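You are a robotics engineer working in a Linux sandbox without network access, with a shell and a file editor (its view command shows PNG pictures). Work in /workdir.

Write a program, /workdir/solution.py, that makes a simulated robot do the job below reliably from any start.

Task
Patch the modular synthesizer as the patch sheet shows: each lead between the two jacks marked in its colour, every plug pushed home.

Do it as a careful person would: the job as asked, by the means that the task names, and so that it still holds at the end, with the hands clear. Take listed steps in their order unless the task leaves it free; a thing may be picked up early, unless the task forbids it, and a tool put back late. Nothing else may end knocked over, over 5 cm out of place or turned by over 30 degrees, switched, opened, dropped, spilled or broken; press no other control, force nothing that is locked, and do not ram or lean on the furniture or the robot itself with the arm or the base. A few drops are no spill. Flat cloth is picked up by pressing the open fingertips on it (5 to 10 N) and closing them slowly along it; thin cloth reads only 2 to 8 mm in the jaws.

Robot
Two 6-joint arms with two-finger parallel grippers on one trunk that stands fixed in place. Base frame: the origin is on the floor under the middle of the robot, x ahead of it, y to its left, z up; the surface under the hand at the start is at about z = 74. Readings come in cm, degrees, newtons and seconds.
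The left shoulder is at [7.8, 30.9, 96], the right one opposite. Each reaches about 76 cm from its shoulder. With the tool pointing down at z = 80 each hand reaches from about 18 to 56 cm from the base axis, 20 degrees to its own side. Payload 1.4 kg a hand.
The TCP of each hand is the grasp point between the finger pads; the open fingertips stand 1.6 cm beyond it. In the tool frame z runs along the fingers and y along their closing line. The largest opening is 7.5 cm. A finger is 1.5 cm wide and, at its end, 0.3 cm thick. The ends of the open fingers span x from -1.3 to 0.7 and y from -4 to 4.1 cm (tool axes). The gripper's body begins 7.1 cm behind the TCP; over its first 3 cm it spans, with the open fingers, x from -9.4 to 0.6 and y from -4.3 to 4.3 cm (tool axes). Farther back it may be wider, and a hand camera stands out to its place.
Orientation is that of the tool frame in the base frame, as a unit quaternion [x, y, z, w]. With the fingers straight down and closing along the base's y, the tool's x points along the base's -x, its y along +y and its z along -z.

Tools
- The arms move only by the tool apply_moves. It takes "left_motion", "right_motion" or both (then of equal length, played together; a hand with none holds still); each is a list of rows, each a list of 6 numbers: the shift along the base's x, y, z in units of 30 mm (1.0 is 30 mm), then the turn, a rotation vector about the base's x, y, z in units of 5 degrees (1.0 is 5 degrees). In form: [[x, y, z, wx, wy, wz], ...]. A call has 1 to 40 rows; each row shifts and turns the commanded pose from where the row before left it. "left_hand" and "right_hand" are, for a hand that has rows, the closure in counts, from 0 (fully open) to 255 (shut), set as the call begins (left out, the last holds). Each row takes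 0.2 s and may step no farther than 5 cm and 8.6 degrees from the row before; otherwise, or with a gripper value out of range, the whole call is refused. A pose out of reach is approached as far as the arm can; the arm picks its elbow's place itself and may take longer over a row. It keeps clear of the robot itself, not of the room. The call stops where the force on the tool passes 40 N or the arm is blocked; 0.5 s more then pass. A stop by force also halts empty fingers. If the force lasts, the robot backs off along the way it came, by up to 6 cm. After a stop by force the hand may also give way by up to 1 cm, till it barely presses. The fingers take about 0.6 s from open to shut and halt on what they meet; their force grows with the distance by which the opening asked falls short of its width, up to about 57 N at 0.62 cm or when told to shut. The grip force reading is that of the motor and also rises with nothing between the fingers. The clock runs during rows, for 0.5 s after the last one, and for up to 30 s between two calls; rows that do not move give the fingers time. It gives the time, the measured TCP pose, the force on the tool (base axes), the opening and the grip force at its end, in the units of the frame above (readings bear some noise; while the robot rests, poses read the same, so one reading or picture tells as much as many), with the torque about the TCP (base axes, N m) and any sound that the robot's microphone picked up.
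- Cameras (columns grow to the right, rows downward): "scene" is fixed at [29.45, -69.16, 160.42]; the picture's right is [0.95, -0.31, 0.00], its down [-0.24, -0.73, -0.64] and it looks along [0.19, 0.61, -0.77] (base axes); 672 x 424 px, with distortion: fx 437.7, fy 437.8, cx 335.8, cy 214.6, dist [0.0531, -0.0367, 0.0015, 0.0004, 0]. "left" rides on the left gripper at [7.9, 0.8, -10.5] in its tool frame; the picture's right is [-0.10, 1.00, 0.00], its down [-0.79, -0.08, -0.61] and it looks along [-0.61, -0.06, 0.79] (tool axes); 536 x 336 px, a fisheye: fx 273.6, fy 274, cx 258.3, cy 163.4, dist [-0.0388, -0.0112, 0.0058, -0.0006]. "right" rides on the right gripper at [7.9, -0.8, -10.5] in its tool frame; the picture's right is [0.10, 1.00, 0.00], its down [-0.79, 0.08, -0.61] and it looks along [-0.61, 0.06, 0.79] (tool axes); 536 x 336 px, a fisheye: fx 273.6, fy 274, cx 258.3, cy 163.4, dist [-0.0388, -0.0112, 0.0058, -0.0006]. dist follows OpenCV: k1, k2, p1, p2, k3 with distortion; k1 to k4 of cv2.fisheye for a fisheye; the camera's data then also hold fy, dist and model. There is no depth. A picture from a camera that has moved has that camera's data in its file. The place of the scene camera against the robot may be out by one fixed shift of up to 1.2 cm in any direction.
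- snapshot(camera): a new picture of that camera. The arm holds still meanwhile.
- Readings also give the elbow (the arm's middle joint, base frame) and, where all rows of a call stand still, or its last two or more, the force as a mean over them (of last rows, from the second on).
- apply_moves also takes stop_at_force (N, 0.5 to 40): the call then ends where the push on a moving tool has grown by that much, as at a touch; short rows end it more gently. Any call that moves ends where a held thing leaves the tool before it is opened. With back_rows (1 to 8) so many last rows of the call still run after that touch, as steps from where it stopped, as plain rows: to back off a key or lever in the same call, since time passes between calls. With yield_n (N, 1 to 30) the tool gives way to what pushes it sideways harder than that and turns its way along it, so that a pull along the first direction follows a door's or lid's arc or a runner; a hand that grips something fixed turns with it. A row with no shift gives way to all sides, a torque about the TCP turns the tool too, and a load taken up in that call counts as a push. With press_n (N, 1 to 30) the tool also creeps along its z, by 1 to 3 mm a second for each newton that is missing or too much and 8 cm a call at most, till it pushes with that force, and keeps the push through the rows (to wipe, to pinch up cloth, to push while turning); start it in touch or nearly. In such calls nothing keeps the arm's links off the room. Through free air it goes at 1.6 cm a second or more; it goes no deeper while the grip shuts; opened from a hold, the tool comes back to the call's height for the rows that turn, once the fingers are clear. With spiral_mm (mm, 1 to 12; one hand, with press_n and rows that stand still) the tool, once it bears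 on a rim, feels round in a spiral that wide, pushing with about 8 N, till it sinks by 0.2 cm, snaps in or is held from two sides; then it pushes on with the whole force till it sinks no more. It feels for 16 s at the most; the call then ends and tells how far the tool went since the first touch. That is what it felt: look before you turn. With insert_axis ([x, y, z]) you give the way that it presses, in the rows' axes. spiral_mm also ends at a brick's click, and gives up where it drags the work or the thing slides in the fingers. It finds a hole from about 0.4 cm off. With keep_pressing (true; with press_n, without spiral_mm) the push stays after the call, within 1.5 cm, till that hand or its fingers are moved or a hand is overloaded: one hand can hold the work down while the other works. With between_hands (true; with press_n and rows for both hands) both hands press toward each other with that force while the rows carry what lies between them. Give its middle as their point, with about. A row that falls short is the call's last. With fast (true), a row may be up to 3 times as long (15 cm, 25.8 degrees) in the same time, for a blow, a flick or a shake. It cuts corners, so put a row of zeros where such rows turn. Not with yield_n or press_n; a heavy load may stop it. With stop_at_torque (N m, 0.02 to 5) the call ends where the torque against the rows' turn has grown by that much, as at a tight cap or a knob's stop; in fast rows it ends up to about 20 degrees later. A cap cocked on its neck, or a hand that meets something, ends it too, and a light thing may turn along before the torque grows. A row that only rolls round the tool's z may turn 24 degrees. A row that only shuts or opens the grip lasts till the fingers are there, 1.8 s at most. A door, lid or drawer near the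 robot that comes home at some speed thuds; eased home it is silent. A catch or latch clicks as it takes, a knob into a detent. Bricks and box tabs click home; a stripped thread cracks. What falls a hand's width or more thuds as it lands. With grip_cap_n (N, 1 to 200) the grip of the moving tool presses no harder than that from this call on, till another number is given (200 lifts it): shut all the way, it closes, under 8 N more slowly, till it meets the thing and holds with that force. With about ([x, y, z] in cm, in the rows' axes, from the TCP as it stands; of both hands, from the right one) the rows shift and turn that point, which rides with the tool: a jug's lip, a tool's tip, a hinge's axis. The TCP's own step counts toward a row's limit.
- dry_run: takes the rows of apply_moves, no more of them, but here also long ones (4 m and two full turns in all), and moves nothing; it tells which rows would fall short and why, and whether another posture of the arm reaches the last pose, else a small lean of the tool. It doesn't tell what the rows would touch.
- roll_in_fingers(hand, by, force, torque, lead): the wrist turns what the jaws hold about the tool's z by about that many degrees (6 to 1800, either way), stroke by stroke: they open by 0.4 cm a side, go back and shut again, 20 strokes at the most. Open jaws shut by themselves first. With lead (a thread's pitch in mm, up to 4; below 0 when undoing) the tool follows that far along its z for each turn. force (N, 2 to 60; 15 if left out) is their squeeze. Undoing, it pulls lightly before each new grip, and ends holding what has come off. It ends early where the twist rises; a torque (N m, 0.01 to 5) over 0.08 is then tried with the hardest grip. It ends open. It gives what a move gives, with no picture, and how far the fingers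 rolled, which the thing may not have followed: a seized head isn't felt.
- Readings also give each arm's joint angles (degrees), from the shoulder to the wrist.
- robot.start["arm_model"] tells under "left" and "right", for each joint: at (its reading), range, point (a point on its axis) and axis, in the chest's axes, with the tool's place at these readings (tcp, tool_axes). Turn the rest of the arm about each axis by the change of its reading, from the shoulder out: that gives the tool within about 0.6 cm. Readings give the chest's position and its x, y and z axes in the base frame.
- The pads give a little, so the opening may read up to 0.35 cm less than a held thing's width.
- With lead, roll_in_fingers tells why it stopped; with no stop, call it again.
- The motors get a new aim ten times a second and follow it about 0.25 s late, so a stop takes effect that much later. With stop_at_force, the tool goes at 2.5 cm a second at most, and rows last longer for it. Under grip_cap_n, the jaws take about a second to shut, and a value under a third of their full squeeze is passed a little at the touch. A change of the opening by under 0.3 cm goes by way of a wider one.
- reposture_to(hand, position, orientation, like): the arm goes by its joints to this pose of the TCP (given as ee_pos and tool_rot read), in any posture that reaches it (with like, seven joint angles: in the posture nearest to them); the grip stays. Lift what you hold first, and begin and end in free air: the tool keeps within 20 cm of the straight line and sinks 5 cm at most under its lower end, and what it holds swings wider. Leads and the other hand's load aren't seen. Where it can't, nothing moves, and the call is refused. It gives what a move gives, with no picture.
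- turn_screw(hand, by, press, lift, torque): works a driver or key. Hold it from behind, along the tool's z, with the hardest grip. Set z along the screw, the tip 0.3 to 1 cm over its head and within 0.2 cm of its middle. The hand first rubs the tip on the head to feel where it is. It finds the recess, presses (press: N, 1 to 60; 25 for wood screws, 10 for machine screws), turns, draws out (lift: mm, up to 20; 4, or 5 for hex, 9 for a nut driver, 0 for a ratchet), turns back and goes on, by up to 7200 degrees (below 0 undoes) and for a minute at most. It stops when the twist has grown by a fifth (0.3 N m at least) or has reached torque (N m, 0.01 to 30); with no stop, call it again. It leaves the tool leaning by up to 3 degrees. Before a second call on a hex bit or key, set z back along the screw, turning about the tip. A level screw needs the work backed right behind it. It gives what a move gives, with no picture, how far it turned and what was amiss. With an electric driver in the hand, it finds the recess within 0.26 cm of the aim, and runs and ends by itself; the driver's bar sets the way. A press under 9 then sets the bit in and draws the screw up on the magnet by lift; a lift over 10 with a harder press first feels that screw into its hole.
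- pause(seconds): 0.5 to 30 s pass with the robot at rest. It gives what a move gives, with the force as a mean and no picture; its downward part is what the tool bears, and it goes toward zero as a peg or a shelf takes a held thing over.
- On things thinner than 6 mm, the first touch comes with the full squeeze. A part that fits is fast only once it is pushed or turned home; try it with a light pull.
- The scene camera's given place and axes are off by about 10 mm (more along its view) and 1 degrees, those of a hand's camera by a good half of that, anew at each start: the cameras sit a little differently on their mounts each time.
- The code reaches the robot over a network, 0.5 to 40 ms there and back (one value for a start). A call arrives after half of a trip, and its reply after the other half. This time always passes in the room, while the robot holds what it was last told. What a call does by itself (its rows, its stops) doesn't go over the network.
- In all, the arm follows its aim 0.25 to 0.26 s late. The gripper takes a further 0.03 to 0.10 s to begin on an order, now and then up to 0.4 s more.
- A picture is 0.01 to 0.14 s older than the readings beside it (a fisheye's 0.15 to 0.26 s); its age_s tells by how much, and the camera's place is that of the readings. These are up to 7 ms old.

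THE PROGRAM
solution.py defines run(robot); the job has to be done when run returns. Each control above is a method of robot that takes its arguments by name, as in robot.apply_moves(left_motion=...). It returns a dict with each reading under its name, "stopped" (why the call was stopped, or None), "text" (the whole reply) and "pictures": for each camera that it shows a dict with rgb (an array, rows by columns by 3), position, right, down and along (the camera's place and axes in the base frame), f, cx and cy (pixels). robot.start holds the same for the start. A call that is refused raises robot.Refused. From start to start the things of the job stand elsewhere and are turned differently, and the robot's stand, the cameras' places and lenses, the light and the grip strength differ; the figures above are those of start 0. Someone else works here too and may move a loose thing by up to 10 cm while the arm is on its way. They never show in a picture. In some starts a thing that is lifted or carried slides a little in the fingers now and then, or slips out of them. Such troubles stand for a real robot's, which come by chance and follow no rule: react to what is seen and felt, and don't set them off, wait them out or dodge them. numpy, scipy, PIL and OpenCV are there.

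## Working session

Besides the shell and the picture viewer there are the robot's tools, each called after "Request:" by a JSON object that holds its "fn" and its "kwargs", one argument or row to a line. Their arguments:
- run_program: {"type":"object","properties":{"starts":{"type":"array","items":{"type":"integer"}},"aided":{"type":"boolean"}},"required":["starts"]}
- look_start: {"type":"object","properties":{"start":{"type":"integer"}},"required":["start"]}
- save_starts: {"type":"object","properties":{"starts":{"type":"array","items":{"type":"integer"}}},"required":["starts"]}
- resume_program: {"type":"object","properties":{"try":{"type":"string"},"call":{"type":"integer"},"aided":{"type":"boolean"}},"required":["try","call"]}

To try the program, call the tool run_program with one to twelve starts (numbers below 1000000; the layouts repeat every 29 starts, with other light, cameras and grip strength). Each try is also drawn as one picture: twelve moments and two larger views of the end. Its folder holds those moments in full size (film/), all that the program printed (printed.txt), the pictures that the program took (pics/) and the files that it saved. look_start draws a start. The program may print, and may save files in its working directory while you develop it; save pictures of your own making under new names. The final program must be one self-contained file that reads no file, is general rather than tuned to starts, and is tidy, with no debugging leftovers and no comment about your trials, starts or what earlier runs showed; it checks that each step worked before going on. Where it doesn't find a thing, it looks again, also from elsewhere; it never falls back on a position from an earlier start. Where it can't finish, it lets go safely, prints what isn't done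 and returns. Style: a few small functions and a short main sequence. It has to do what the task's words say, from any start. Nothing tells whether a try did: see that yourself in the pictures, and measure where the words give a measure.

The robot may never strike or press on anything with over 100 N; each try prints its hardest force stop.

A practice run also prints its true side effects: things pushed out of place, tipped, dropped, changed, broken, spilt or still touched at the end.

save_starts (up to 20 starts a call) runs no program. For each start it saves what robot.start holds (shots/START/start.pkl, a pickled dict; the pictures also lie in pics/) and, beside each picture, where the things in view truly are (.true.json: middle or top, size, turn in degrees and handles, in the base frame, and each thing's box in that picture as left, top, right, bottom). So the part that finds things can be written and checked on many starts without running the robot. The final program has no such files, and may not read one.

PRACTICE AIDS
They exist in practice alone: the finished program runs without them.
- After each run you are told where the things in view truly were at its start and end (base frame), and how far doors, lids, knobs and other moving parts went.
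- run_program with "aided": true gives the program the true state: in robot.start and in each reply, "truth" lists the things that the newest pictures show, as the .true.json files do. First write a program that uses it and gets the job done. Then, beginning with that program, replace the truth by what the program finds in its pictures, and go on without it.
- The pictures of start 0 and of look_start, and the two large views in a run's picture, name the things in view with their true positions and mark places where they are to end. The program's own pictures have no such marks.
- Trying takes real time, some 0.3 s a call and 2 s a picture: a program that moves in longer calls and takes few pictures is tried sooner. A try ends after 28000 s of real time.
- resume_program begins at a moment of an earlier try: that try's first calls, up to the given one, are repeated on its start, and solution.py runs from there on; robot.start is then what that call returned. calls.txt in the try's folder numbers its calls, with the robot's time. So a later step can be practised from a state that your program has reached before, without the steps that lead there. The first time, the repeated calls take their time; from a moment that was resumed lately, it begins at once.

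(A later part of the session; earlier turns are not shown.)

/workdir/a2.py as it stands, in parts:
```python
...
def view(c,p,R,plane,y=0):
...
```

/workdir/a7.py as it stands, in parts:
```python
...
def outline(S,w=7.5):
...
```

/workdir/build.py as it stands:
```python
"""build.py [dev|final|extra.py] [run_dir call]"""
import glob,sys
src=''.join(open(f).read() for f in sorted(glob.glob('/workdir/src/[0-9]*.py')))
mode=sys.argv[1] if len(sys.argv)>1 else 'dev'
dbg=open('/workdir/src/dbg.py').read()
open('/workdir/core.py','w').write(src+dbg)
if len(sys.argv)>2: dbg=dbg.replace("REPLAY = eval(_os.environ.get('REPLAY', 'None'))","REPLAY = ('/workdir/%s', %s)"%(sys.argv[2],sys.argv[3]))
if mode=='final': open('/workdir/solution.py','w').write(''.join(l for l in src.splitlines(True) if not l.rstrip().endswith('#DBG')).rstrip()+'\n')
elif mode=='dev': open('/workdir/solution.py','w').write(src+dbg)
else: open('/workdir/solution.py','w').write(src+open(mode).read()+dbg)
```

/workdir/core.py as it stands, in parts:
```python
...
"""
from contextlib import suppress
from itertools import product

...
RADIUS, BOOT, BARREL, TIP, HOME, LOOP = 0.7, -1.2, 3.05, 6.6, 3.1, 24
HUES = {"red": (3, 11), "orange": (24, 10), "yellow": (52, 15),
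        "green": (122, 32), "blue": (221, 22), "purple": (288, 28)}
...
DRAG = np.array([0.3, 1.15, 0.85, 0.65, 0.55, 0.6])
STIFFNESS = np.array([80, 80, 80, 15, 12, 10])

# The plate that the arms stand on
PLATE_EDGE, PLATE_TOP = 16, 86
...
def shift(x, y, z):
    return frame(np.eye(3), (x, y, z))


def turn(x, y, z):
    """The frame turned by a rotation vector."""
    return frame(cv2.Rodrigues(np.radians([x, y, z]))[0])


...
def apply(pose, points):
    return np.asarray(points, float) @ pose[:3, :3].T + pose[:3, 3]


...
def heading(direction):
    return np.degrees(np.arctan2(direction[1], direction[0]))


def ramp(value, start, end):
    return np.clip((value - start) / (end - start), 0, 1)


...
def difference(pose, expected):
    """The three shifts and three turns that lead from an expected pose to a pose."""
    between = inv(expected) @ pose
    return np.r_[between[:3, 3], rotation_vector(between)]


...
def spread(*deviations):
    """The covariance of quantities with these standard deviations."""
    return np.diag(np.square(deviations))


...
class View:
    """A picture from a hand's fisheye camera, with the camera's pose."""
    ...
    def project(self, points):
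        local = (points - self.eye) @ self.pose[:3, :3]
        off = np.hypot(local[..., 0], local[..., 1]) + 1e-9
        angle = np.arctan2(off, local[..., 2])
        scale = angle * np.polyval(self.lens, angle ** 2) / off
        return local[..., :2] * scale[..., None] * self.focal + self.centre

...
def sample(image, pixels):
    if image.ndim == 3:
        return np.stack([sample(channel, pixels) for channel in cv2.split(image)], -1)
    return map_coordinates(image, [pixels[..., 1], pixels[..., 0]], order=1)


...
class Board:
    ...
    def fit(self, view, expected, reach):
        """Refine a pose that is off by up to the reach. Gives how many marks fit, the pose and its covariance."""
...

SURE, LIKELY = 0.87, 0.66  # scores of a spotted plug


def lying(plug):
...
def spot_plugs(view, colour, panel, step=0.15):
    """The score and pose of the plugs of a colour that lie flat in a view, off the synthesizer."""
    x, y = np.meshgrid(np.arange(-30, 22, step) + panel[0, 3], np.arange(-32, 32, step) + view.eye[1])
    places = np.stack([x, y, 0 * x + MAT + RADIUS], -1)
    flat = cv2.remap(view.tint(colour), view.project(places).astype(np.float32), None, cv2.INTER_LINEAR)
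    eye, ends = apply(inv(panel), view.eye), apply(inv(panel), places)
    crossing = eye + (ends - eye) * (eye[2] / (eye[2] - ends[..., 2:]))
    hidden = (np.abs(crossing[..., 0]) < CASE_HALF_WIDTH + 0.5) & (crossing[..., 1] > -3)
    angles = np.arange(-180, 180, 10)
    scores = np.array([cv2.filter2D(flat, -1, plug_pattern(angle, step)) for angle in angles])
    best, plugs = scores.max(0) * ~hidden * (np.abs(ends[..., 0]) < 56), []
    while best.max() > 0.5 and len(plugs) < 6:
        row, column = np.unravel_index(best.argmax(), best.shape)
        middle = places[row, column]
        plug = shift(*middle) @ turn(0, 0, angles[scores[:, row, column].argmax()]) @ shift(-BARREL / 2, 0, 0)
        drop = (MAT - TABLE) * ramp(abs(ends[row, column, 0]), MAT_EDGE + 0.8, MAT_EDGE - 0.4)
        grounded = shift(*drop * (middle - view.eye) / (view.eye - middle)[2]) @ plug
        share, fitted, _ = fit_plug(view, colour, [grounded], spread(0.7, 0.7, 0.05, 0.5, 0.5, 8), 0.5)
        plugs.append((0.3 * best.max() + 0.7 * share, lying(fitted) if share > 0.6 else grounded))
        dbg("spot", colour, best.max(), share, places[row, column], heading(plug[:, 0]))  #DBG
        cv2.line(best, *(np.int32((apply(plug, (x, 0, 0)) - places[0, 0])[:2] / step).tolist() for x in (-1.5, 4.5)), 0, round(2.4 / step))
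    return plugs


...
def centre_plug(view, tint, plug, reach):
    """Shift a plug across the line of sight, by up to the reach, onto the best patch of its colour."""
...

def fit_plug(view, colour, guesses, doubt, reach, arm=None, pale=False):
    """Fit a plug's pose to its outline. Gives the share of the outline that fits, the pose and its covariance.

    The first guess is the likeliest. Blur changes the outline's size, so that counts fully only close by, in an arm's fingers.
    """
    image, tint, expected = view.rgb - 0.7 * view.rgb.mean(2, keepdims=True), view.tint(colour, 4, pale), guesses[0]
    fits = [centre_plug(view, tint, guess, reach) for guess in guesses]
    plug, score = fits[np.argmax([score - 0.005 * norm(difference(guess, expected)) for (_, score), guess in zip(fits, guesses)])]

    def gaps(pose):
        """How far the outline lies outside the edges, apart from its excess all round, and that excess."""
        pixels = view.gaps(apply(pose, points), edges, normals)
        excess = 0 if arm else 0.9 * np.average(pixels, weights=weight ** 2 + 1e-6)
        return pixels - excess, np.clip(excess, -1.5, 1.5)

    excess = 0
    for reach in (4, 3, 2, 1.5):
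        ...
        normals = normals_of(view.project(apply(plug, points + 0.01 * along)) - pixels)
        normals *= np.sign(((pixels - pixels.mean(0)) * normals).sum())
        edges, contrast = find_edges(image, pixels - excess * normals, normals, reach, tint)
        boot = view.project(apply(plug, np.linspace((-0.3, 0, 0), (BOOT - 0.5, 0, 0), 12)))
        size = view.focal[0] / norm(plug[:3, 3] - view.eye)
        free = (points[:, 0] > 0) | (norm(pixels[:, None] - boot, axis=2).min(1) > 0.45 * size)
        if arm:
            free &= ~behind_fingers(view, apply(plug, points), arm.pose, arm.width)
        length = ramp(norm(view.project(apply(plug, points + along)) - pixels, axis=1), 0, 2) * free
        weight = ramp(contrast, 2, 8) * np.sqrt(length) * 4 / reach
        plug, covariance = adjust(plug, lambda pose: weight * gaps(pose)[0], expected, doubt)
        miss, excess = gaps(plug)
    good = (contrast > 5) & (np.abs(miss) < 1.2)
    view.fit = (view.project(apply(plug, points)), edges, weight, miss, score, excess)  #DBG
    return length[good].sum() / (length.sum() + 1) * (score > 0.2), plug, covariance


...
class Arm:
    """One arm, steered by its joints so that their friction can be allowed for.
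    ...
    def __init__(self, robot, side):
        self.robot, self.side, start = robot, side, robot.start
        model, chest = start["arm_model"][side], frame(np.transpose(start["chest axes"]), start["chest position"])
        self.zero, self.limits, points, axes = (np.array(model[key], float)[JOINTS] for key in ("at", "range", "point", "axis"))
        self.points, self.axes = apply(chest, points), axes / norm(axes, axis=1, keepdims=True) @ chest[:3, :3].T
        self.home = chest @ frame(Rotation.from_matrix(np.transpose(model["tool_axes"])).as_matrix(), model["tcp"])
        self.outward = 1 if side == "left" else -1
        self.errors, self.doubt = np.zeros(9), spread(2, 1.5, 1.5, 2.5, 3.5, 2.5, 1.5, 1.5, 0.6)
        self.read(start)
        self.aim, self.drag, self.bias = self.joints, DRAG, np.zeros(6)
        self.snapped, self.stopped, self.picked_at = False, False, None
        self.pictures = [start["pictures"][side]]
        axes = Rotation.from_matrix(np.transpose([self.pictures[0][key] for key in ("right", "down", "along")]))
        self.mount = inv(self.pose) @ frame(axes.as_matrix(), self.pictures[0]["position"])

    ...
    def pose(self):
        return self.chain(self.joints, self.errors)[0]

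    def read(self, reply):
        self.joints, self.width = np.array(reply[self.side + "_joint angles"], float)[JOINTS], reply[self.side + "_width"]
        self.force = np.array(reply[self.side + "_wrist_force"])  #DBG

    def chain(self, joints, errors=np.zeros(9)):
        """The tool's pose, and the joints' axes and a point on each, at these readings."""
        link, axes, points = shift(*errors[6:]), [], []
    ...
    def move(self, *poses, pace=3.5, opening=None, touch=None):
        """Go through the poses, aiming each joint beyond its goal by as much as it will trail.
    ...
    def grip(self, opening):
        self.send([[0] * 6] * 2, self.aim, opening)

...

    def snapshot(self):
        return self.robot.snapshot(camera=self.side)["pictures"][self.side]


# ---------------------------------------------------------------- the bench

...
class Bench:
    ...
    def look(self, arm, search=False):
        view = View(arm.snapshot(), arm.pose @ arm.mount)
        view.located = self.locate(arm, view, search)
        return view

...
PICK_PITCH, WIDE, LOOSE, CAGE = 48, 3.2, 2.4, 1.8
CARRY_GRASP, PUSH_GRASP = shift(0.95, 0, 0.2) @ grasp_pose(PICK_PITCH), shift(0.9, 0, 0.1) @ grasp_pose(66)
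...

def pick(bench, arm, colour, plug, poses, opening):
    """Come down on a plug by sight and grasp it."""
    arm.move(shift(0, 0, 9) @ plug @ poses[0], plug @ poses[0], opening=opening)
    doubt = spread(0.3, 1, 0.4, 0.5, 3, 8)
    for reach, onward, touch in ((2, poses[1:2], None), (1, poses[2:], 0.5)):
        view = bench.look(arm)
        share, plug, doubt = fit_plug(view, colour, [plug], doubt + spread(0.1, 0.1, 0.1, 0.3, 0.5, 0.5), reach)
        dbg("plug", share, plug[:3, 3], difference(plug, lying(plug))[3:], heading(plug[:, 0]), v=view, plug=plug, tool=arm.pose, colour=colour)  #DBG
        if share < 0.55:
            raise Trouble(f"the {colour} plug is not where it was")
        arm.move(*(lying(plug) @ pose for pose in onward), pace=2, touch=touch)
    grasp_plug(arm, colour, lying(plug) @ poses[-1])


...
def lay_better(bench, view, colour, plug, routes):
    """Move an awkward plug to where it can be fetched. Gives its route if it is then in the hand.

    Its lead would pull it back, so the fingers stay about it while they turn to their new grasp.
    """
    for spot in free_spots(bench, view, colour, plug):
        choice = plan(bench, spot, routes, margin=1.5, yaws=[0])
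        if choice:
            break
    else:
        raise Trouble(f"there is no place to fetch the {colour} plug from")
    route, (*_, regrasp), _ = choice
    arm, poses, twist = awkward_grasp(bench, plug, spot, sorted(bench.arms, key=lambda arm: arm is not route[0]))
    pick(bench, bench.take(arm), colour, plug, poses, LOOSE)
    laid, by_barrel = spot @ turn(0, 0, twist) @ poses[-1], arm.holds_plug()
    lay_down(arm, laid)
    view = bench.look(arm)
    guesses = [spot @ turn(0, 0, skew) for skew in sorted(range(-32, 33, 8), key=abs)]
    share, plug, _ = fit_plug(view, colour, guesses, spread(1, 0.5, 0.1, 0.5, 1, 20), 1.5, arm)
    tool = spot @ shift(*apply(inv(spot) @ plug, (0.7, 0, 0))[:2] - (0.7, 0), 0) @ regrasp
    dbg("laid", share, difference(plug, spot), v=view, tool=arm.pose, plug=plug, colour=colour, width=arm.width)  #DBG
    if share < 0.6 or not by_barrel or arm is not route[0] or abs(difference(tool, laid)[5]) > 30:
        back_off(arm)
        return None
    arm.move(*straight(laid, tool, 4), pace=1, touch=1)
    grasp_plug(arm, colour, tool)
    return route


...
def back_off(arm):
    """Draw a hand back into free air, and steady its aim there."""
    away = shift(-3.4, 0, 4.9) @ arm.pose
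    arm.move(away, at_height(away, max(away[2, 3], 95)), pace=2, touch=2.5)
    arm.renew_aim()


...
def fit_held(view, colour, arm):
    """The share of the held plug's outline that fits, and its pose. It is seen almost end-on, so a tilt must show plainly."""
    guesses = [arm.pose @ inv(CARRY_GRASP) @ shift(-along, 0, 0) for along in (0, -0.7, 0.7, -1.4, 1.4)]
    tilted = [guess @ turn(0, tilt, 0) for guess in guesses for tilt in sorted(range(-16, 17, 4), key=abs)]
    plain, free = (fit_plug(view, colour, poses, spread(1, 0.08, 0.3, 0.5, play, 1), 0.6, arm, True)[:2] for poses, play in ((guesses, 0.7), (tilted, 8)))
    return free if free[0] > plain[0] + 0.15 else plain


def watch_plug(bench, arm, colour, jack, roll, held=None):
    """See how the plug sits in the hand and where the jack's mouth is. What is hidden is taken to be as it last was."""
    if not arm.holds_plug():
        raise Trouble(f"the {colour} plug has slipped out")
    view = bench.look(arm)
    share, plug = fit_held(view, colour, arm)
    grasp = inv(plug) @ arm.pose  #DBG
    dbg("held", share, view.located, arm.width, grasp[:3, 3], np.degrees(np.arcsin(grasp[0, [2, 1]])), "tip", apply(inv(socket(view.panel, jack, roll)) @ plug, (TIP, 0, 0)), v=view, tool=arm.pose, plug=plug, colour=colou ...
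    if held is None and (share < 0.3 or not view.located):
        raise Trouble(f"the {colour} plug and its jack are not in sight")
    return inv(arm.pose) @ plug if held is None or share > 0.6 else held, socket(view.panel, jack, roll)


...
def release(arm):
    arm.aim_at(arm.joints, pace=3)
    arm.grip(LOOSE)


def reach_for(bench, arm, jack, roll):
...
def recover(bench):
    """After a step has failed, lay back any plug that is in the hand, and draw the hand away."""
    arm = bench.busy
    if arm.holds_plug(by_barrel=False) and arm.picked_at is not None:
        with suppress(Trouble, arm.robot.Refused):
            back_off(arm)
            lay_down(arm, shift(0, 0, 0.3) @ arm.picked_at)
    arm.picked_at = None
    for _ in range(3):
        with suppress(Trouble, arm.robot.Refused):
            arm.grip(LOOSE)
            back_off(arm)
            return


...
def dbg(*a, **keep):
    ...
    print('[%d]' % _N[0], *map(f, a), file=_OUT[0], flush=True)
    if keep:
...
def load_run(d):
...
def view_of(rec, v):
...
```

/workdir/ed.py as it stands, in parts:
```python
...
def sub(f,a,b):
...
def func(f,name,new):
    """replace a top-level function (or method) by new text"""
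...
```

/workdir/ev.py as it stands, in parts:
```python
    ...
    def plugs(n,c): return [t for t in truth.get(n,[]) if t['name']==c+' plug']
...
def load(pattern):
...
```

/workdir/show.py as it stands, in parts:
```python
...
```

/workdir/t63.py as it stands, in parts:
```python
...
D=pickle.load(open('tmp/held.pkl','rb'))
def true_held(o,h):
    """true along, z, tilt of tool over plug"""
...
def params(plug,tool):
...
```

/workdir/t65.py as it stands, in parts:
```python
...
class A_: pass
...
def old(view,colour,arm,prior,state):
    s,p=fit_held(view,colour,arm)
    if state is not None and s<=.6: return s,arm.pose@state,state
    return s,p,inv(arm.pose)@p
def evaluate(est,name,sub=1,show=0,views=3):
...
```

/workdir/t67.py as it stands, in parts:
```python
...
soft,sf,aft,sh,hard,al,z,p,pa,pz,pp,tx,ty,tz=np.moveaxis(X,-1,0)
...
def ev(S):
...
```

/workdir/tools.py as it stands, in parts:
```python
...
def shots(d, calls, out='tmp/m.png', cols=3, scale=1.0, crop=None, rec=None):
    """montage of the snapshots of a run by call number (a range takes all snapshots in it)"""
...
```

View /workdir/tmp/m.png

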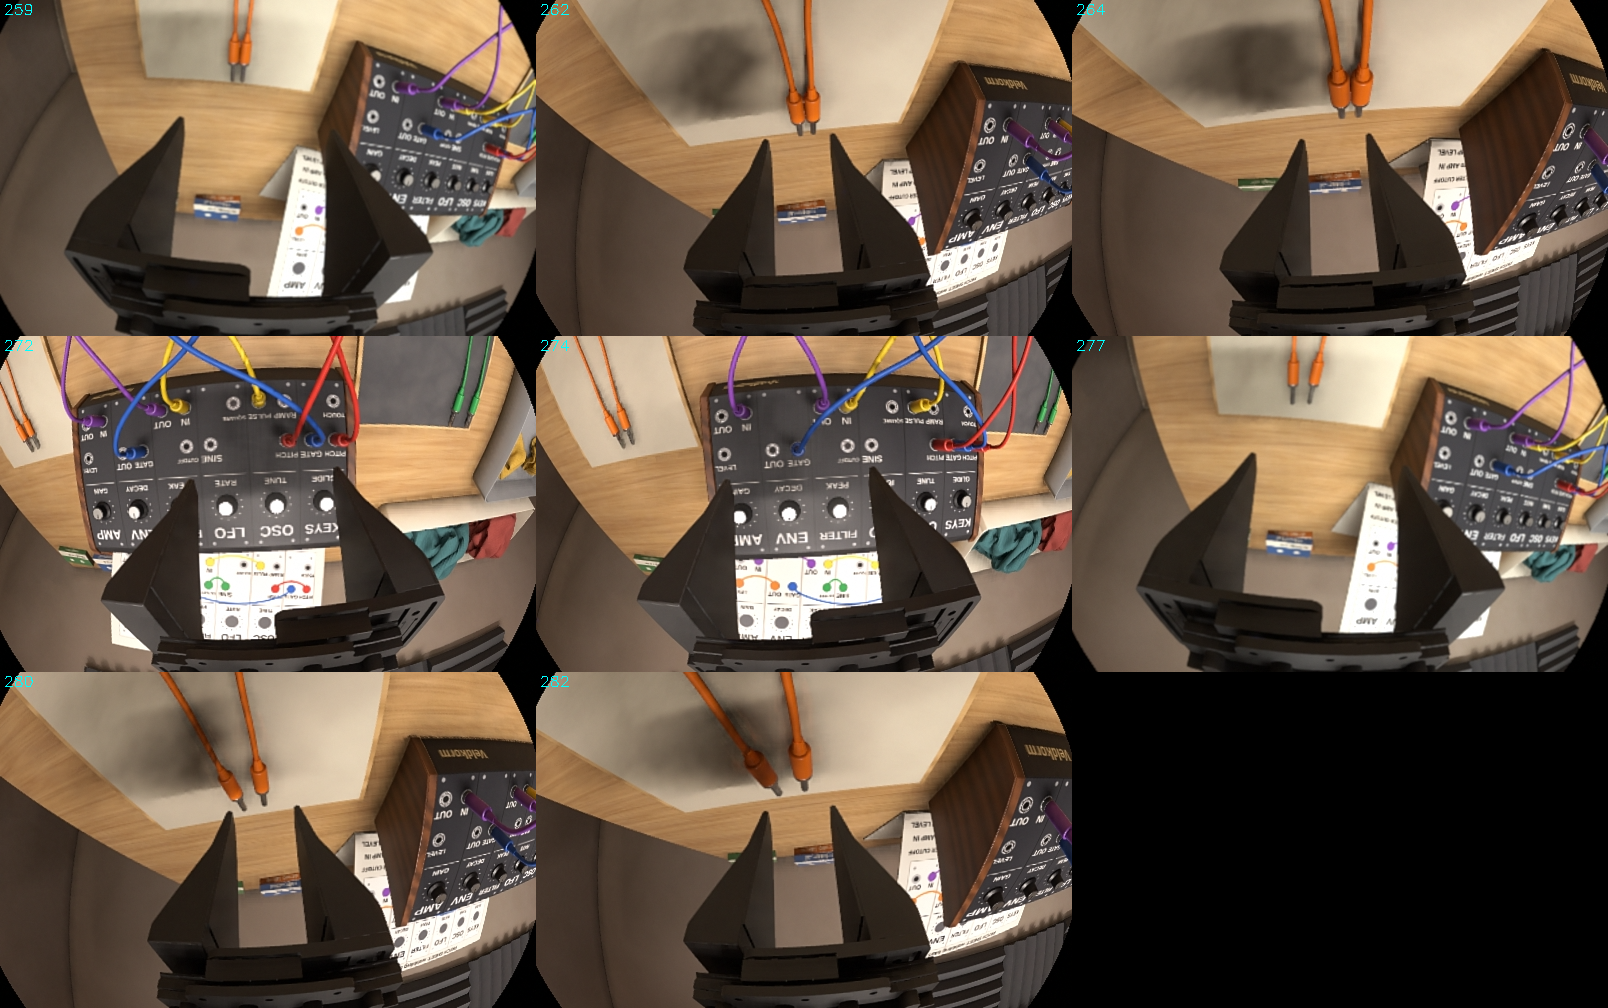

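```bash
cd /workdir; python3 - <<'EOF'
from core import *
import core,pickle,glob
np.set_printoptions(suppress=True,linewidth=160,precision=2)
st=pickle.load(open('shots/0/start.pkl','rb'))
class R: start=st
a=Arm(R,'left')
for j in (0,5,10,13,16,20,25,30,40):
    _,ax,p=a.chain(np.array([0,50,j,60,90,0.])); 
    v=p[3]-p[1]; v-=ax[1]*(v@ax[1]); print(j,round(norm(v),2))
# smallest elbow angle commanded, per run, and where
for d in sorted(glob.glob('runs/030_start*')):
    rec=pickle.load(open(d+'/rec.pkl','rb')); o=[]
    for s in ('left','right'):
        J=np.array([r[2][s+'_joint angles'][3] for r in rec if s+'_joint angles' in r[2]]); o+=[J.min(),(J<25).sum()]
    print(d,o)
EOF
grep -h "out of reach" runs/0{29,30,26,24}_start*/dbg.txt | cut -c1-220
```

```text
0 51.25
5 51.47
10 51.6
13 51.62
16 51.61
20 51.55
25 51.38
30 51.11
40 50.28
runs/030_start104 [np.float64(43.6), np.int64(0), np.float64(32.5), np.int64(0)]
runs/030_start15 [np.float64(52.6), np.int64(0), np.float64(14.8), np.int64(2)]
runs/030_start19 [np.float64(50.7), np.int64(0), np.float64(44.5), np.int64(0)]
runs/030_start21 [np.float64(41.1), np.int64(0), np.float64(51.1), np.int64(0)]
runs/030_start23 [np.float64(36.7), np.int64(0), np.float64(67.2), np.int64(0)]
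runs/030_start24 [np.float64(16.2), np.int64(6), np.float64(54.7), np.int64(0)]
runs/030_start26 [np.float64(40.7), np.int64(0), np.float64(38.1), np.int64(0)]
runs/030_start27 [np.float64(30.3), np.int64(0), np.float64(61.2), np.int64(0)]
runs/030_start28 [np.float64(46.0), np.int64(0), np.float64(67.7), np.int64(0)]
runs/030_start38 [np.float64(34.1), np.int64(0), np.float64(44.4), np.int64(0)]
runs/030_start41 [np.float64(40.4), np.int64(0), np.float64(13.4), np.int64(18)]
runs/030_start94 [np.float64(19.8), np.int64(4), np.float64(68.4), np.int64(0)]
[533]   !! apply_moves None ["left hand out of reach, approached as far as the arm can: row 27 (row 27: the arm can't take that pose from this posture; short by 3.5 cm and 2.0 degrees)"]
[668]   !! apply_moves None ["left hand out of reach, approached as far as the arm can: row 29 (row 29: the arm can't take that pose from this posture; short by 1.2 cm and 1.0 degrees)"]
```

```bash
cd /workdir; cat > t69.py <<'EOF'
exec(open('t67.py').read().split("res=[]")[0])
def close(kap,sg,hardc=5):
    return np.array([[ (lambda g,w:(g*w).sum()/w.sum())((c['contrast']>hardc)*np.exp(-(c['miss']/sg)**2),c['full']*np.where(c['free'],1,kap)) for c in r['C']] for r in R])
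res=[]
for kap,sg in product((.3,.5,1),(.6,.8,1.1)):
  Cl=close(kap,sg)
  for c,l1,l2,zk,z0 in product((0,.5,1),(.01,.02,.03,.05),(0,.03,.06,.12),(12,18,24),(.85,.9,.95)):
    exp=48.3+zk*np.clip(z0-z,0,.7)
    S0=Cl+c*aft-l1*abs(p-exp); S=S0.copy(); prev={}
    for j,r in enumerate(R):
        S[j]-=l2*np.minimum((al[j]-prev.get(r['i'],.6))**2,2); prev[r['i']]=al[j,S[j].argmax()]
    v=ev(S); res.append((5*v[0]**2+v[1]**2+.05*v[2]**2+5*v[3]**2+v[4]**2+.05*v[5]**2,(kap,sg,c,l1,l2,zk,z0),v))
res.sort(key=lambda r:r[0])
for r in res[:8]: print('%.3f'%r[0],r[1],np.array(r[2]))
for i in range(7):
    for val in sorted({r[1][i] for r in res}):
        rr=[r for r in res if r[1][i]==val]; print(i,val,'best %.3f median %.3f'%(rr[0][0],rr[len(rr)//2][0]),end=' | ')
    print()
for r in [r for r in res if r[1][2]==0][:5]: print('%.3f'%r[0],r[1],np.array(r[2]))
EOF
python3 t69.py
```

```text
[np.int64(212), np.int64(69), np.int64(20)]
0.195 (0.5, 0.6, 0.5, 0.03, 0.12, 24, 0.9) [ 0.12  0.12  0.55  0.1   0.18  0.56  0.    0.    7.    1.    7.   13.  ]
0.198 (1, 0.6, 0.5, 0.03, 0.12, 24, 0.9) [ 0.13  0.12  0.46  0.1   0.17  0.56  0.    0.    5.    1.    7.   13.  ]
0.198 (0.5, 1.1, 1, 0.03, 0.12, 24, 0.9) [ 0.11  0.12  0.58  0.1   0.18  0.63  0.    0.    7.    1.    7.   14.  ]
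0.199 (0.3, 0.6, 1, 0.03, 0.12, 24, 0.9) [ 0.12  0.12  0.55  0.1   0.17  0.56  0.    0.    7.    1.    6.   13.  ]
0.206 (0.3, 1.1, 1, 0.02, 0.12, 24, 0.85) [ 0.11  0.13  0.65  0.1   0.2   0.66  0.    0.    9.    1.    8.   14.  ]
0.206 (0.5, 0.6, 1, 0.03, 0.12, 24, 0.9) [ 0.13  0.12  0.55  0.1   0.17  0.56  0.    0.    7.    1.    7.   13.  ]
0.206 (0.5, 0.6, 0, 0.03, 0.06, 18, 0.95) [ 0.12  0.12  0.54  0.1   0.19  0.57  0.    0.    7.    1.    8.   12.  ]
0.206 (0.3, 1.1, 1, 0.02, 0.12, 18, 0.95) [ 0.12  0.13  0.62  0.1   0.19  0.55  0.    0.    9.    1.    9.   11.  ]
0 0.3 best 0.199 median 0.264 | 0 0.5 best 0.195 median 0.266 | 0 1 best 0.198 median 0.290 | 
1 0.6 best 0.195 median 0.269 | 1 0.8 best 0.208 median 0.272 | 1 1.1 best 0.198 median 0.275 | 
2 0 best 0.206 median 0.277 | 2 0.5 best 0.195 median 0.270 | 2 1 best 0.198 median 0.268 | 
3 0.01 best 0.233 median 0.282 | 3 0.02 best 0.206 median 0.267 | 3 0.03 best 0.195 median 0.267 | 3 0.05 best 0.209 median 0.273 | 
4 0 best 0.235 median 0.288 | 4 0.03 best 0.219 median 0.275 | 4 0.06 best 0.206 median 0.262 | 4 0.12 best 0.195 median 0.259 | 
5 12 best 0.223 median 0.281 | 5 18 best 0.206 median 0.266 | 5 24 best 0.195 median 0.263 | 
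6 0.85 best 0.206 median 0.280 | 6 0.9 best 0.195 median 0.266 | 6 0.95 best 0.206 median 0.266 | 
0.206 (0.5, 0.6, 0, 0.03, 0.06, 18, 0.95) [ 0.12  0.12  0.54  0.1   0.19  0.57  0.    0.    7.    1.    8.   12.  ]
0.215 (0.5, 1.1, 0, 0.03, 0.06, 18, 0.95) [ 0.12  0.15  0.61  0.11  0.18  0.6   0.    1.    8.    1.    8.   13.  ]
0.217 (0.3, 1.1, 0, 0.03, 0.06, 18, 0.95) [ 0.12  0.15  0.58  0.11  0.18  0.6   0.    1.    7.    1.    8.   13.  ]
0.217 (0.5, 1.1, 0, 0.05, 0.06, 18, 0.95) [ 0.12  0.15  0.58  0.1   0.19  0.55  0.    1.    8.    1.   10.   11.  ]
0.217 (0.3, 0.8, 0, 0.05, 0.06, 18, 0.95) [ 0.12  0.15  0.59  0.1   0.19  0.54  0.    1.    8.    1.   10.   11.  ]
```

```bash
cd /workdir; cat ed.py; cp core.py core030.py; python3 - <<'EOF'
from ed import *
sub(G,"from contextlib import suppress\n","from collections import namedtuple\nfrom contextlib import suppress\n")
func(P,'lying','''def tilt_of(plug):
    """By how much a plug points downward."""
    return -np.degrees(np.arcsin(plug[2, 0]))


def lying(plug):
    """A plug's frame without roll. It is level unless the plug's lead clearly holds its rear up."""
    return shift(*plug[:3, 3]) @ turn(0, 0, heading(plug[:, 0])) @ turn(0, max(tilt_of(plug) - 4, 0), 0)
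''')
sub(P,"SURE, LIKELY = 0.87, 0.66  # scores of a spotted plug\n",
"SURE, LIKELY = 0.87, 0.66  # scores of a spotted plug\nFit = namedtuple(\"Fit\", \"pose doubt share closeness\")\n")
sub(P,"""        share, fitted, _ = fit_plug(view, colour, [grounded], spread(0.7, 0.7, 0.05, 0.5, 0.5, 8), 0.5)
        plugs.append((0.3 * best.max() + 0.7 * share, lying(fitted) if share > 0.6 else grounded))
        dbg("spot", colour, best.max(), share,""","""        fit = fit_plug(view, colour, grounded, spread(0.7, 0.7, 0.05, 0.5, 0.5, 8), 0.5)
        plugs.append((0.3 * best.max() + 0.7 * fit.share, lying(fit.pose) if fit.share > 0.6 else grounded))
        dbg("spot", colour, best.max(), fit.share,""")
sub(P,'''def fit_plug(view, colour, guesses, doubt, reach, arm=None, pale=False):
    """Fit a plug's pose to its outline. Gives the share of the outline that fits, the pose and its covariance.

    The first guess is the likeliest. Blur changes the outline's size, so that counts fully only close by, in an arm's fingers.
    """
    image, tint, expected = view.rgb - 0.7 * view.rgb.mean(2, keepdims=True), view.tint(colour, 4, pale), guesses[0]
    fits = [centre_plug(view, tint, guess, reach) for guess in guesses]
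    plug, score = fits[np.argmax([score - 0.005 * norm(difference(guess, expected)) for (_, score), guess in zip(fits, guesses)])]
''','''def fit_plug(view, colour, expected, doubt, reach, arm=None, pale=False):
    """Fit a plug's pose to its outline. The share is the part of the visible outline that fits; the closeness ranks rival fits.

    Blur changes the outline's size, so that counts fully only close by, in an arm's fingers.
    """
    image, tint = view.rgb - 0.7 * view.rgb.mean(2, keepdims=True), view.tint(colour, 4, pale)
    plug, score = centre_plug(view, tint, expected, reach)
''')
sub(P,'''        length = ramp(norm(view.project(apply(plug, points + along)) - pixels, axis=1), 0, 2) * free
        weight = ramp(contrast, 2, 8) * np.sqrt(length) * 4 / reach
''','''        length = norm(view.project(apply(plug, points + along)) - pixels, axis=1)
        visible = ramp(length, 0, 2) * free
        weight = ramp(contrast, 2, 8) * np.sqrt(visible) * 4 / reach
''')
sub(P,'''    good = (contrast > 5) & (np.abs(miss) < 1.2)
    view.fit = (view.project(apply(plug, points)), edges, weight, miss, score, excess)  #DBG
    return length[good].sum() / (length.sum() + 1) * (score > 0.2), plug, covariance
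''','''    found = (contrast > 5) & (score > 0.2)
    view.fit = (view.project(apply(plug, points)), edges, weight, miss, score, excess)  #DBG
    return Fit(plug, covariance, visible[found & (np.abs(miss) < 1.2)].sum() / (visible.sum() + 1),
               np.average(found * np.exp(-np.square(miss / 0.6)), weights=length * (1 + free)))


def fit_lying(view, colour, plug, doubt, reach):
    """Fit a loose plug, whose lead may hold its rear up."""
    guesses = [plug @ shift(BARREL, 0, tilt / 50) @ turn(0, tilt, 0) @ shift(-BARREL, 0, 0) for tilt in (0, 8, 16)]
    fits = [fit_plug(view, colour, guess, doubt, reach) for guess in guesses]
    return max(fits, key=lambda fit: fit.closeness - 0.01 * abs(tilt_of(fit.pose)))
''')
func(J,'fit_held','''def fit_held(view, colour, arm, grasp):
    """Fit the held plug, given the grasp that it was last thought to have.

    It is seen almost end-on, so many guesses are tried. One that has ridden up between the fingers is likely to point down.
    """
    def merit(fit):
        seen = inv(fit.pose) @ arm.pose
        tilt = np.degrees(np.arcsin(seen[0, 2])) - PICK_PITCH - 20 * np.clip(0.95 - seen[2, 3], 0, 0.7)
        return fit.closeness - 0.03 * abs(tilt) - 0.09 * min((seen - grasp)[0, 3] ** 2, 2)

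    guesses = [arm.pose @ inv(CARRY_GRASP) @ shift(along, 0, 0) @ turn(0, tilt, 0)
               for along, tilt in product((-1.4, -0.7, 0, 0.7, 1.4), (-8, -4, 0, 3, 6, 10, 14))]
    return max((fit_plug(view, colour, guess, spread(1, 0.08, 0.3, 0.5, 0.7, 1), 0.6, arm, pale=True) for guess in guesses), key=merit)
''')
sub(J,"    share, plug = fit_held(view, colour, arm)\n","    plug, _, share, _ = fit_held(view, colour, arm, CARRY_GRASP if held is None else inv(held))\n")
EOF
python3 build.py dev; cat > t68.py <<'EOF'
"""approach fits: tilt against truth"""
from t65 import *
tilt=tilt_of
def run(sig,show=0):
  R=[]
  for i,o in enumerate(D):
    if len(o['picks'])<2 or o['picks'][-1]['t'] is None: continue
    t=o['picks'][-1]['t']; tt=90-t['tilt']
    rng=np.random.default_rng(i)
    c=apply(inv(o['W']),t['centre']); hd=heading(o['picks'][-1]['e']['plug'][:,0])
    true=shift(*c)@turn(0,0,hd)@turn(0,tt,0)@shift(-2.7,0,0)
    mid=apply(true,(1.5,0,0)); g=75.6 if mid[2]-tt*.05>75.2 else 74.7
    plug=shift(*mid[:2]+rng.normal(0,.2,2),g)@turn(0,0,hd+rng.normal(0,2))@shift(-1.5,0,0)
    doubt=spread(.3,1,.4,.5,sig,8); ts=[]
    for p,reach in zip(o['picks'][-2:],(2,1)):
        v=View(p['pic'],p['e']['v']['pose'])
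        plug,doubt,s,cl=fit_lying(v,o['colour'],plug,doubt+spread(.1,.1,.1,.3,.5,.5),reach); ts+=[s,tilt(plug)]
    R.append((o['d'][5:],o['colour'],p['n'],tt,*ts,*(plug-true)[:3,3]))
  A=np.array([r[3:] for r in R]); lv=A[:,0]<2
  print(sig,'level: n',lv.sum(),'tilt %.1f+-%.1f max %.1f'%(A[lv,4].mean(),A[lv,4].std(),A[lv,4].max()),'z %.2f+-%.2f'%(A[lv,7].mean(),A[lv,7].std()),'| tilted err %.1f+-%.1f'%((A[~lv,4]-A[~lv,0]).mean(),(A[~lv,4]-A[~lv,0]).std()))
  if show:
    for r,a in zip(R,A):
      if a[0]>=5 or a[4]>4.5: print('%-13s %-7s %4d'%r[:3],a.round(2))
run(3,1)
EOF
python3 t68.py & cat > t70.py <<'EOF'
from t65 import *
def new(view,colour,arm,prior,state):
    p,_,s,_=fit_held(view,colour,arm,CARRY_GRASP if state is None else inv(state))
    if state is not None and s<=.6: return s,arm.pose@state,state
    return s,p,inv(arm.pose)@p
pickle.dump(evaluate(new,'new',show=1),open('tmp/new.pkl','wb'))
EOF
OMP_NUM_THREADS=1 timeout 560 python3 t70.py; wait
```

```text
G,V,P,A,B,F,J=['/workdir/src/'+n for n in ('1_geometry.py','2_vision.py','3_plugs.py','4_arm.py','5_bench.py','6_fetch.py','7_job.py')]
def sub(f,a,b):
    s=open(f).read(); assert s.count(a)==1,(f,a,s.count(a)); open(f,'w').write(s.replace(a,b))
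def func(f,name,new):
    """replace a top-level function (or method) by new text"""
    import re
    s=open(f).read(); m=re.search(r'^( *)def %s\('%name,s,re.M); ind=m[1]
    e=re.compile(r'^ {0,%d}\S'%len(ind),re.M).search(s,m.end()+1); end=e.start() if e else len(s)
    old=s[m.start():end]; tail=old[len(old.rstrip('\n')):]
    open(f,'w').write(s[:m.start()]+(new.strip('\n')+tail if new else '')+s[end:])
3 level: n 223 tilt 1.0+-1.6 max 6.6 z 0.22+-0.23 | tilted err -1.4+-1.3
030_start104  purple   102 [ 9.    0.92  5.37  0.97  7.17  0.06 -0.75 -0.03]
030_start19   yellow    49 [ 0.    0.97  5.12  0.97  4.61 -0.65  0.1   0.66]
030_start28   purple   120 [ 9.    0.92  5.54  0.89  5.5   0.27 -0.37  0.31]
030_start41   purple   106 [ 7.    0.9   4.    0.85  3.67  0.3  -0.26  0.36]
030_start41   purple   968 [12.    0.97  8.18  0.97  9.5   0.03  0.54 -0.23]
030_start41   purple  1086 [11.    0.97  6.58  0.92  9.92 -0.21 -0.    0.12]
030_start41   purple  1225 [17.    0.93 14.4   0.97 16.49 -0.7   0.15  0.14]
030_start41   purple  1337 [18.    0.95 16.33  0.97 17.42 -0.7   0.06  0.23]
030_start41   purple  1449 [15.    0.94 15.25  0.94 14.51 -0.15  0.05  0.13]
030_start41   purple  1572 [14.    0.97 12.37  0.97 13.03 -0.03  0.25 -0.08]
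029_start8    green    431 [ 0.    0.86 10.37  0.9   6.6  -0.66  0.16  0.56]
029_start89   green    430 [ 8.    0.97  4.48  0.97  5.36 -0.11  0.45 -0.67]
```

```bash
cd /workdir
ps aux | grep -E "t70|t68" | grep -v grep; ls -la tmp/new.pkl; python3 - <<'EOF'
from t65 import *
o=D[0]; h=o['held'][0]; e=h['e']; arm=A_(); arm.pose=e['tool']; arm.width=e['width']; v=View(h['pic'],e['v']['pose'])
import cProfile,pstats
cProfile.run("fit_held(v,o['colour'],arm,CARRY_GRASP)",'/tmp/p'); pstats.Stats('/tmp/p').sort_stats('cumtime').print_stats(14)
EOF
```

```text
Tue Dec 22 22:13:39 2026    /tmp/p

         540066 function calls (539638 primitive calls) in 1.250 seconds

   Ordered by: cumulative time
   List reduced from 186 to 14 due to restriction <14>

   ncalls  tottime  percall  cumtime  percall filename:lineno(function)
        1    0.000    0.000    1.250    1.250 {built-in method builtins.exec}
        1    0.000    0.000    1.250    1.250 <string>:1(<module>)
        1    0.000    0.000    1.250    1.250 /workdir/core.py:987(fit_held)
        1    0.000    0.000    1.249    1.249 {built-in method builtins.max}
       36    0.000    0.000    1.247    0.035 /workdir/core.py:999(<genexpr>)
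       35    0.034    0.001    1.246    0.036 /workdir/core.py:445(fit_plug)
      140    0.014    0.000    0.549    0.004 /workdir/core.py:134(adjust)
      700    0.016    0.000    0.377    0.001 /workdir/core.py:129(linearise)
     4900    0.010    0.000    0.354    0.000 /workdir/core.py:140(<lambda>)
     5040    0.017    0.000    0.239    0.000 /workdir/core.py:453(gaps)
     4900    0.007    0.000    0.238    0.000 /workdir/core.py:474(<lambda>)
       35    0.074    0.002    0.174    0.005 /workdir/core.py:186(tint)
     5040    0.011    0.000    0.160    0.000 /workdir/core.py:177(gaps)
     5705    0.084    0.000    0.157    0.000 /workdir/core.py:163(project)

ls: cannot access 'tmp/new.pkl': No such file or directory
```

```bash
cd /workdir; python3 - <<'EOF'
from ed import *
sub(J,'''    guesses = [arm.pose @ inv(CARRY_GRASP) @ shift(along, 0, 0) @ turn(0, tilt, 0)
               for along, tilt in product((-1.4, -0.7, 0, 0.7, 1.4), (-8, -4, 0, 3, 6, 10, 14))]
''','''    guesses = [arm.pose @ inv(CARRY_GRASP) @ shift((CARRY_GRASP - grasp)[0, 3] + along, 0, 0) @ turn(0, tilt, 0)
               for along, tilt in product((-0.9, 0, 0.9), (-7, -3, 0, 3, 6, 10, 14))]
''')
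# calm before pictures, elbow limit
sub(A,'''        self.outward = 1 if side''','''        self.limits[2, 0] = STRAIGHTEST_ELBOW
        self.outward = 1 if side''')
sub(G,"STIFFNESS = np.array([80, 80, 80, 15, 12, 10])\n","STIFFNESS = np.array([80, 80, 80, 15, 12, 10])\nSTRAIGHTEST_ELBOW = 24  # an arm stretched further follows its rows badly\n")
sub(A,'''        self.force = np.array(reply[self.side + "_wrist_force"])  #DBG
''','''        force = np.array(reply[self.side + "_wrist_force"])
        self.shaking = norm(force - reply.get(self.side + "_mean force", force)) > 3.5
        self.force = force  #DBG
''')
sub(A,'''    def snapshot(self):
''','''    def snapshot(self):
        for _ in range(3):
            if self.shaking:
                self.read(self.robot.pause(seconds=1))
''')
sub(F,'''    doubt = spread(0.3, 1, 0.4, 0.5, 3, 8)
    for reach, onward, touch in ((2, poses[1:2], None), (1, poses[2:], 0.5)):
        view = bench.look(arm)
        share, plug, doubt = fit_plug(view, colour, [plug], doubt + spread(0.1, 0.1, 0.1, 0.3, 0.5, 0.5), reach)
''','''    doubt = spread(0.3, 1, 0.4, 0.5, 3, 8)
    for reach, onward, touch in ((2, poses[1:2], None), (1, poses[2:], 0.5)):
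        view = bench.look(arm)
        plug, doubt, share, _ = fit_lying(view, colour, plug, doubt + spread(0.1, 0.1, 0.1, 0.3, 0.5, 0.5), reach)
''')
sub(F,'''        arm.move(*(lying(plug) @ pose for pose in onward), pace=2, touch=touch)
''','''        landing = lying(plug) @ shift(0, free_side(view, plug) * min(opening / 2 - 0.8, 0.8), 0)
        arm.move(*(landing @ pose for pose in onward), pace=2, touch=touch)
''')
sub(F,'''def pick(bench''','''def free_side(view, plug):
    """1 or -1 if another lead lies against one flank of a plug, so that a finger has to come down between them; else 0."""
    leads, flank = np.max([view.tint(colour) for colour in HUES], axis=0), np.mgrid[0.3:2.4:0.3, 1.3:2:0.2, :1].reshape(3, -1).T
    left, right = (sample(leads, view.project(apply(plug, flank * (1, side, 1)))).mean() > 0.45 for side in (1, -1))
    dbg("flanks", *(sample(leads, view.project(apply(plug, flank * (1, side, 1)))).mean() for side in (1, -1)))  #DBG
    return int(right) - int(left)


def pick(bench''')
sub(F,'''    guesses = [spot @ turn(0, 0, skew) for skew in sorted(range(-32, 33, 8), key=abs)]
    share, plug, _ = fit_plug(view, colour, guesses, spread(1, 0.5, 0.1, 0.5, 1, 20), 1.5, arm)
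''','''    fits = [fit_plug(view, colour, spot @ turn(0, 0, skew), spread(1, 0.5, 0.1, 0.5, 1, 20), 1.5, arm) for skew in range(-32, 33, 8)]
    plug, _, share, _ = max(fits, key=lambda fit: fit.closeness)
''')
sub(J,'''            arm.grip(LOOSE)
            back_off(arm)
''','''            arm.grip(opening)
            back_off(arm)
''')
sub(J,'''    arm.picked_at = None
    for _ in range(3):
''','''    arm.picked_at, opening = None, max(LOOSE, arm.width + 0.6)
    for _ in range(3):
''')
EOF
python3 build.py dev; cat > t70.py <<'EOF'
from t65 import *
import t65
def new(view,colour,arm,prior,state):
    p,_,s,_=fit_held(view,colour,arm,CARRY_GRASP if state is None else inv(state))
    if state is not None and s<=.6: return s,arm.pose@state,state
    return s,p,inv(arm.pose)@p
def tl(o):
    q=true_held(o,o['held'][0]); return 0 if q is None else abs(params(q,o['held'][0]['e']['tool'])[2]-48.3)
t65.D[:]=[o for i,o in enumerate(D) if tl(o)>1.5 or i%6==0]
pickle.dump(evaluate(new,'new',show=1),open('tmp/new.pkl','wb'))
EOF
(OMP_NUM_THREADS=1 python3 t70.py > tmp/t70.txt 2>&1 &); cat > t71.py <<'EOF'
from t65 import *
out=[]
core.dbg=lambda *a,**k: out.append(a[1:]) if a[0]=='flanks' else None
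R=[]
for o in D:
    for p in o['picks']:
        v=View(p['pic'],p['e']['v']['pose']); free_side(v,p['e']['plug']); R.append((max(out[-1]),o['d'][5:],o['colour'],p['n'],np.round(out[-1],2)))
log,rec=load_run('runs/030_start94')
for l in log:
    if l[0]=='plug' and l[1] in (262,264,280,282): free_side(view_of(rec,l[2]['v']),l[2]['plug']); print(l[1],out[-1])
for r in sorted(R,key=lambda r:-r[0])[:16]: print(r[1:])
EOF
python3 t71.py
```

```text
262 (np.float32(1.0), np.float32(0.0))
264 (np.float32(0.99974406), np.float32(0.0))
280 (np.float32(0.0), np.float32(0.0))
282 (np.float32(0.0), np.float32(0.0))
('029_start12', 'orange', 1019, array([0.75, 0.  ], dtype=float32))
('029_start12', 'orange', 1017, array([0.74, 0.  ], dtype=float32))
('029_start16', 'yellow', 58, array([0.1 , 0.48], dtype=float32))
('030_start41', 'purple', 1086, array([0.44, 0.  ], dtype=float32))
('030_start28', 'purple', 120, array([0.38, 0.  ], dtype=float32))
('030_start21', 'green', 350, array([0.01, 0.36], dtype=float32))
('030_start28', 'purple', 118, array([0.35, 0.  ], dtype=float32))
('030_start41', 'purple', 968, array([0.34, 0.  ], dtype=float32))
('030_start41', 'purple', 1223, array([0.32, 0.  ], dtype=float32))
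('030_start41', 'purple', 734, array([0.3 , 0.05], dtype=float32))
('029_start93', 'purple', 129, array([0.28, 0.  ], dtype=float32))
('030_start41', 'purple', 1225, array([0.27, 0.  ], dtype=float32))
('030_start38', 'green', 345, array([0.  , 0.27], dtype=float32))
('029_start8', 'green', 431, array([0.  , 0.25], dtype=float32))
('029_start12', 'purple', 545, array([0.24, 0.03], dtype=float32))
('029_start93', 'purple', 131, array([0.23, 0.  ], dtype=float32))
```

```bash
cd /workdir; python3 show.py runs/030_start41 126 152 purple 'errors|move|marks' | cut -c1-150; python3 -c "
from tools import *
shots('runs/030_start41', range(127,152), cols=3)"; cat tmp/t70.txt
```

```text
[126] TROUBLE the purple plug did not stay in its jack
    TRUE [(47.7, 6.7, 80.7, -26, 35), (44.8, 15.0, 81.7, 4, 58)]
[133] final
[133] final
[133] seen yellow 2 [0.78 0.83]
[133] seen yellow 4 [0.8 0.77]
[133] seen purple 6 [0.75 0.71]
[133] seen purple 5 [-0.08 -0.09]
[133] CHECK purple 5 gone
[136] spot purple 0.80 0.37 [46.28 17.28 75.6 ] 170.00
[136] lookout purple right 0
[138] spot purple 0.80 0.34 [45.38 23.25 75.6 ] 160.00
[138] spot purple 0.75 0.04 [47.03 13.35 75.6 ] -170.00
[138] lookout purple right 0
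[141] spot purple 0.70 0.85 [48.68 2.13 75.6 ] 0.00
[141] spot purple 0.65 0.54 [46.13 12.18 75.6 ] -150.00
[141] lookout purple left 1
[144] lookout purple right 0
[146] spot purple 0.77 0.84 [47.03 21.59 75.6 ] 50.00
[146] spot purple 0.69 0.68 [46.88 11.69 75.6 ] -180.00
[146] spot purple 0.60 0.70 [44.03 18.44 75.6 ] -140.00
[146] lookout purple right 3
[149] lookout purple left 0
[151] lookout purple left 0
[151] plan [-0.58 0.21 74.7 ] 41.57 []
[151] plan [-9.45 -23.36 75.6 ] 41.57 [(183, 'left', 5, -10, (0, 0)), (227, 'right', 5, 50, (0, 0))]
[151] TROUBLE no hand gets at a plug
```

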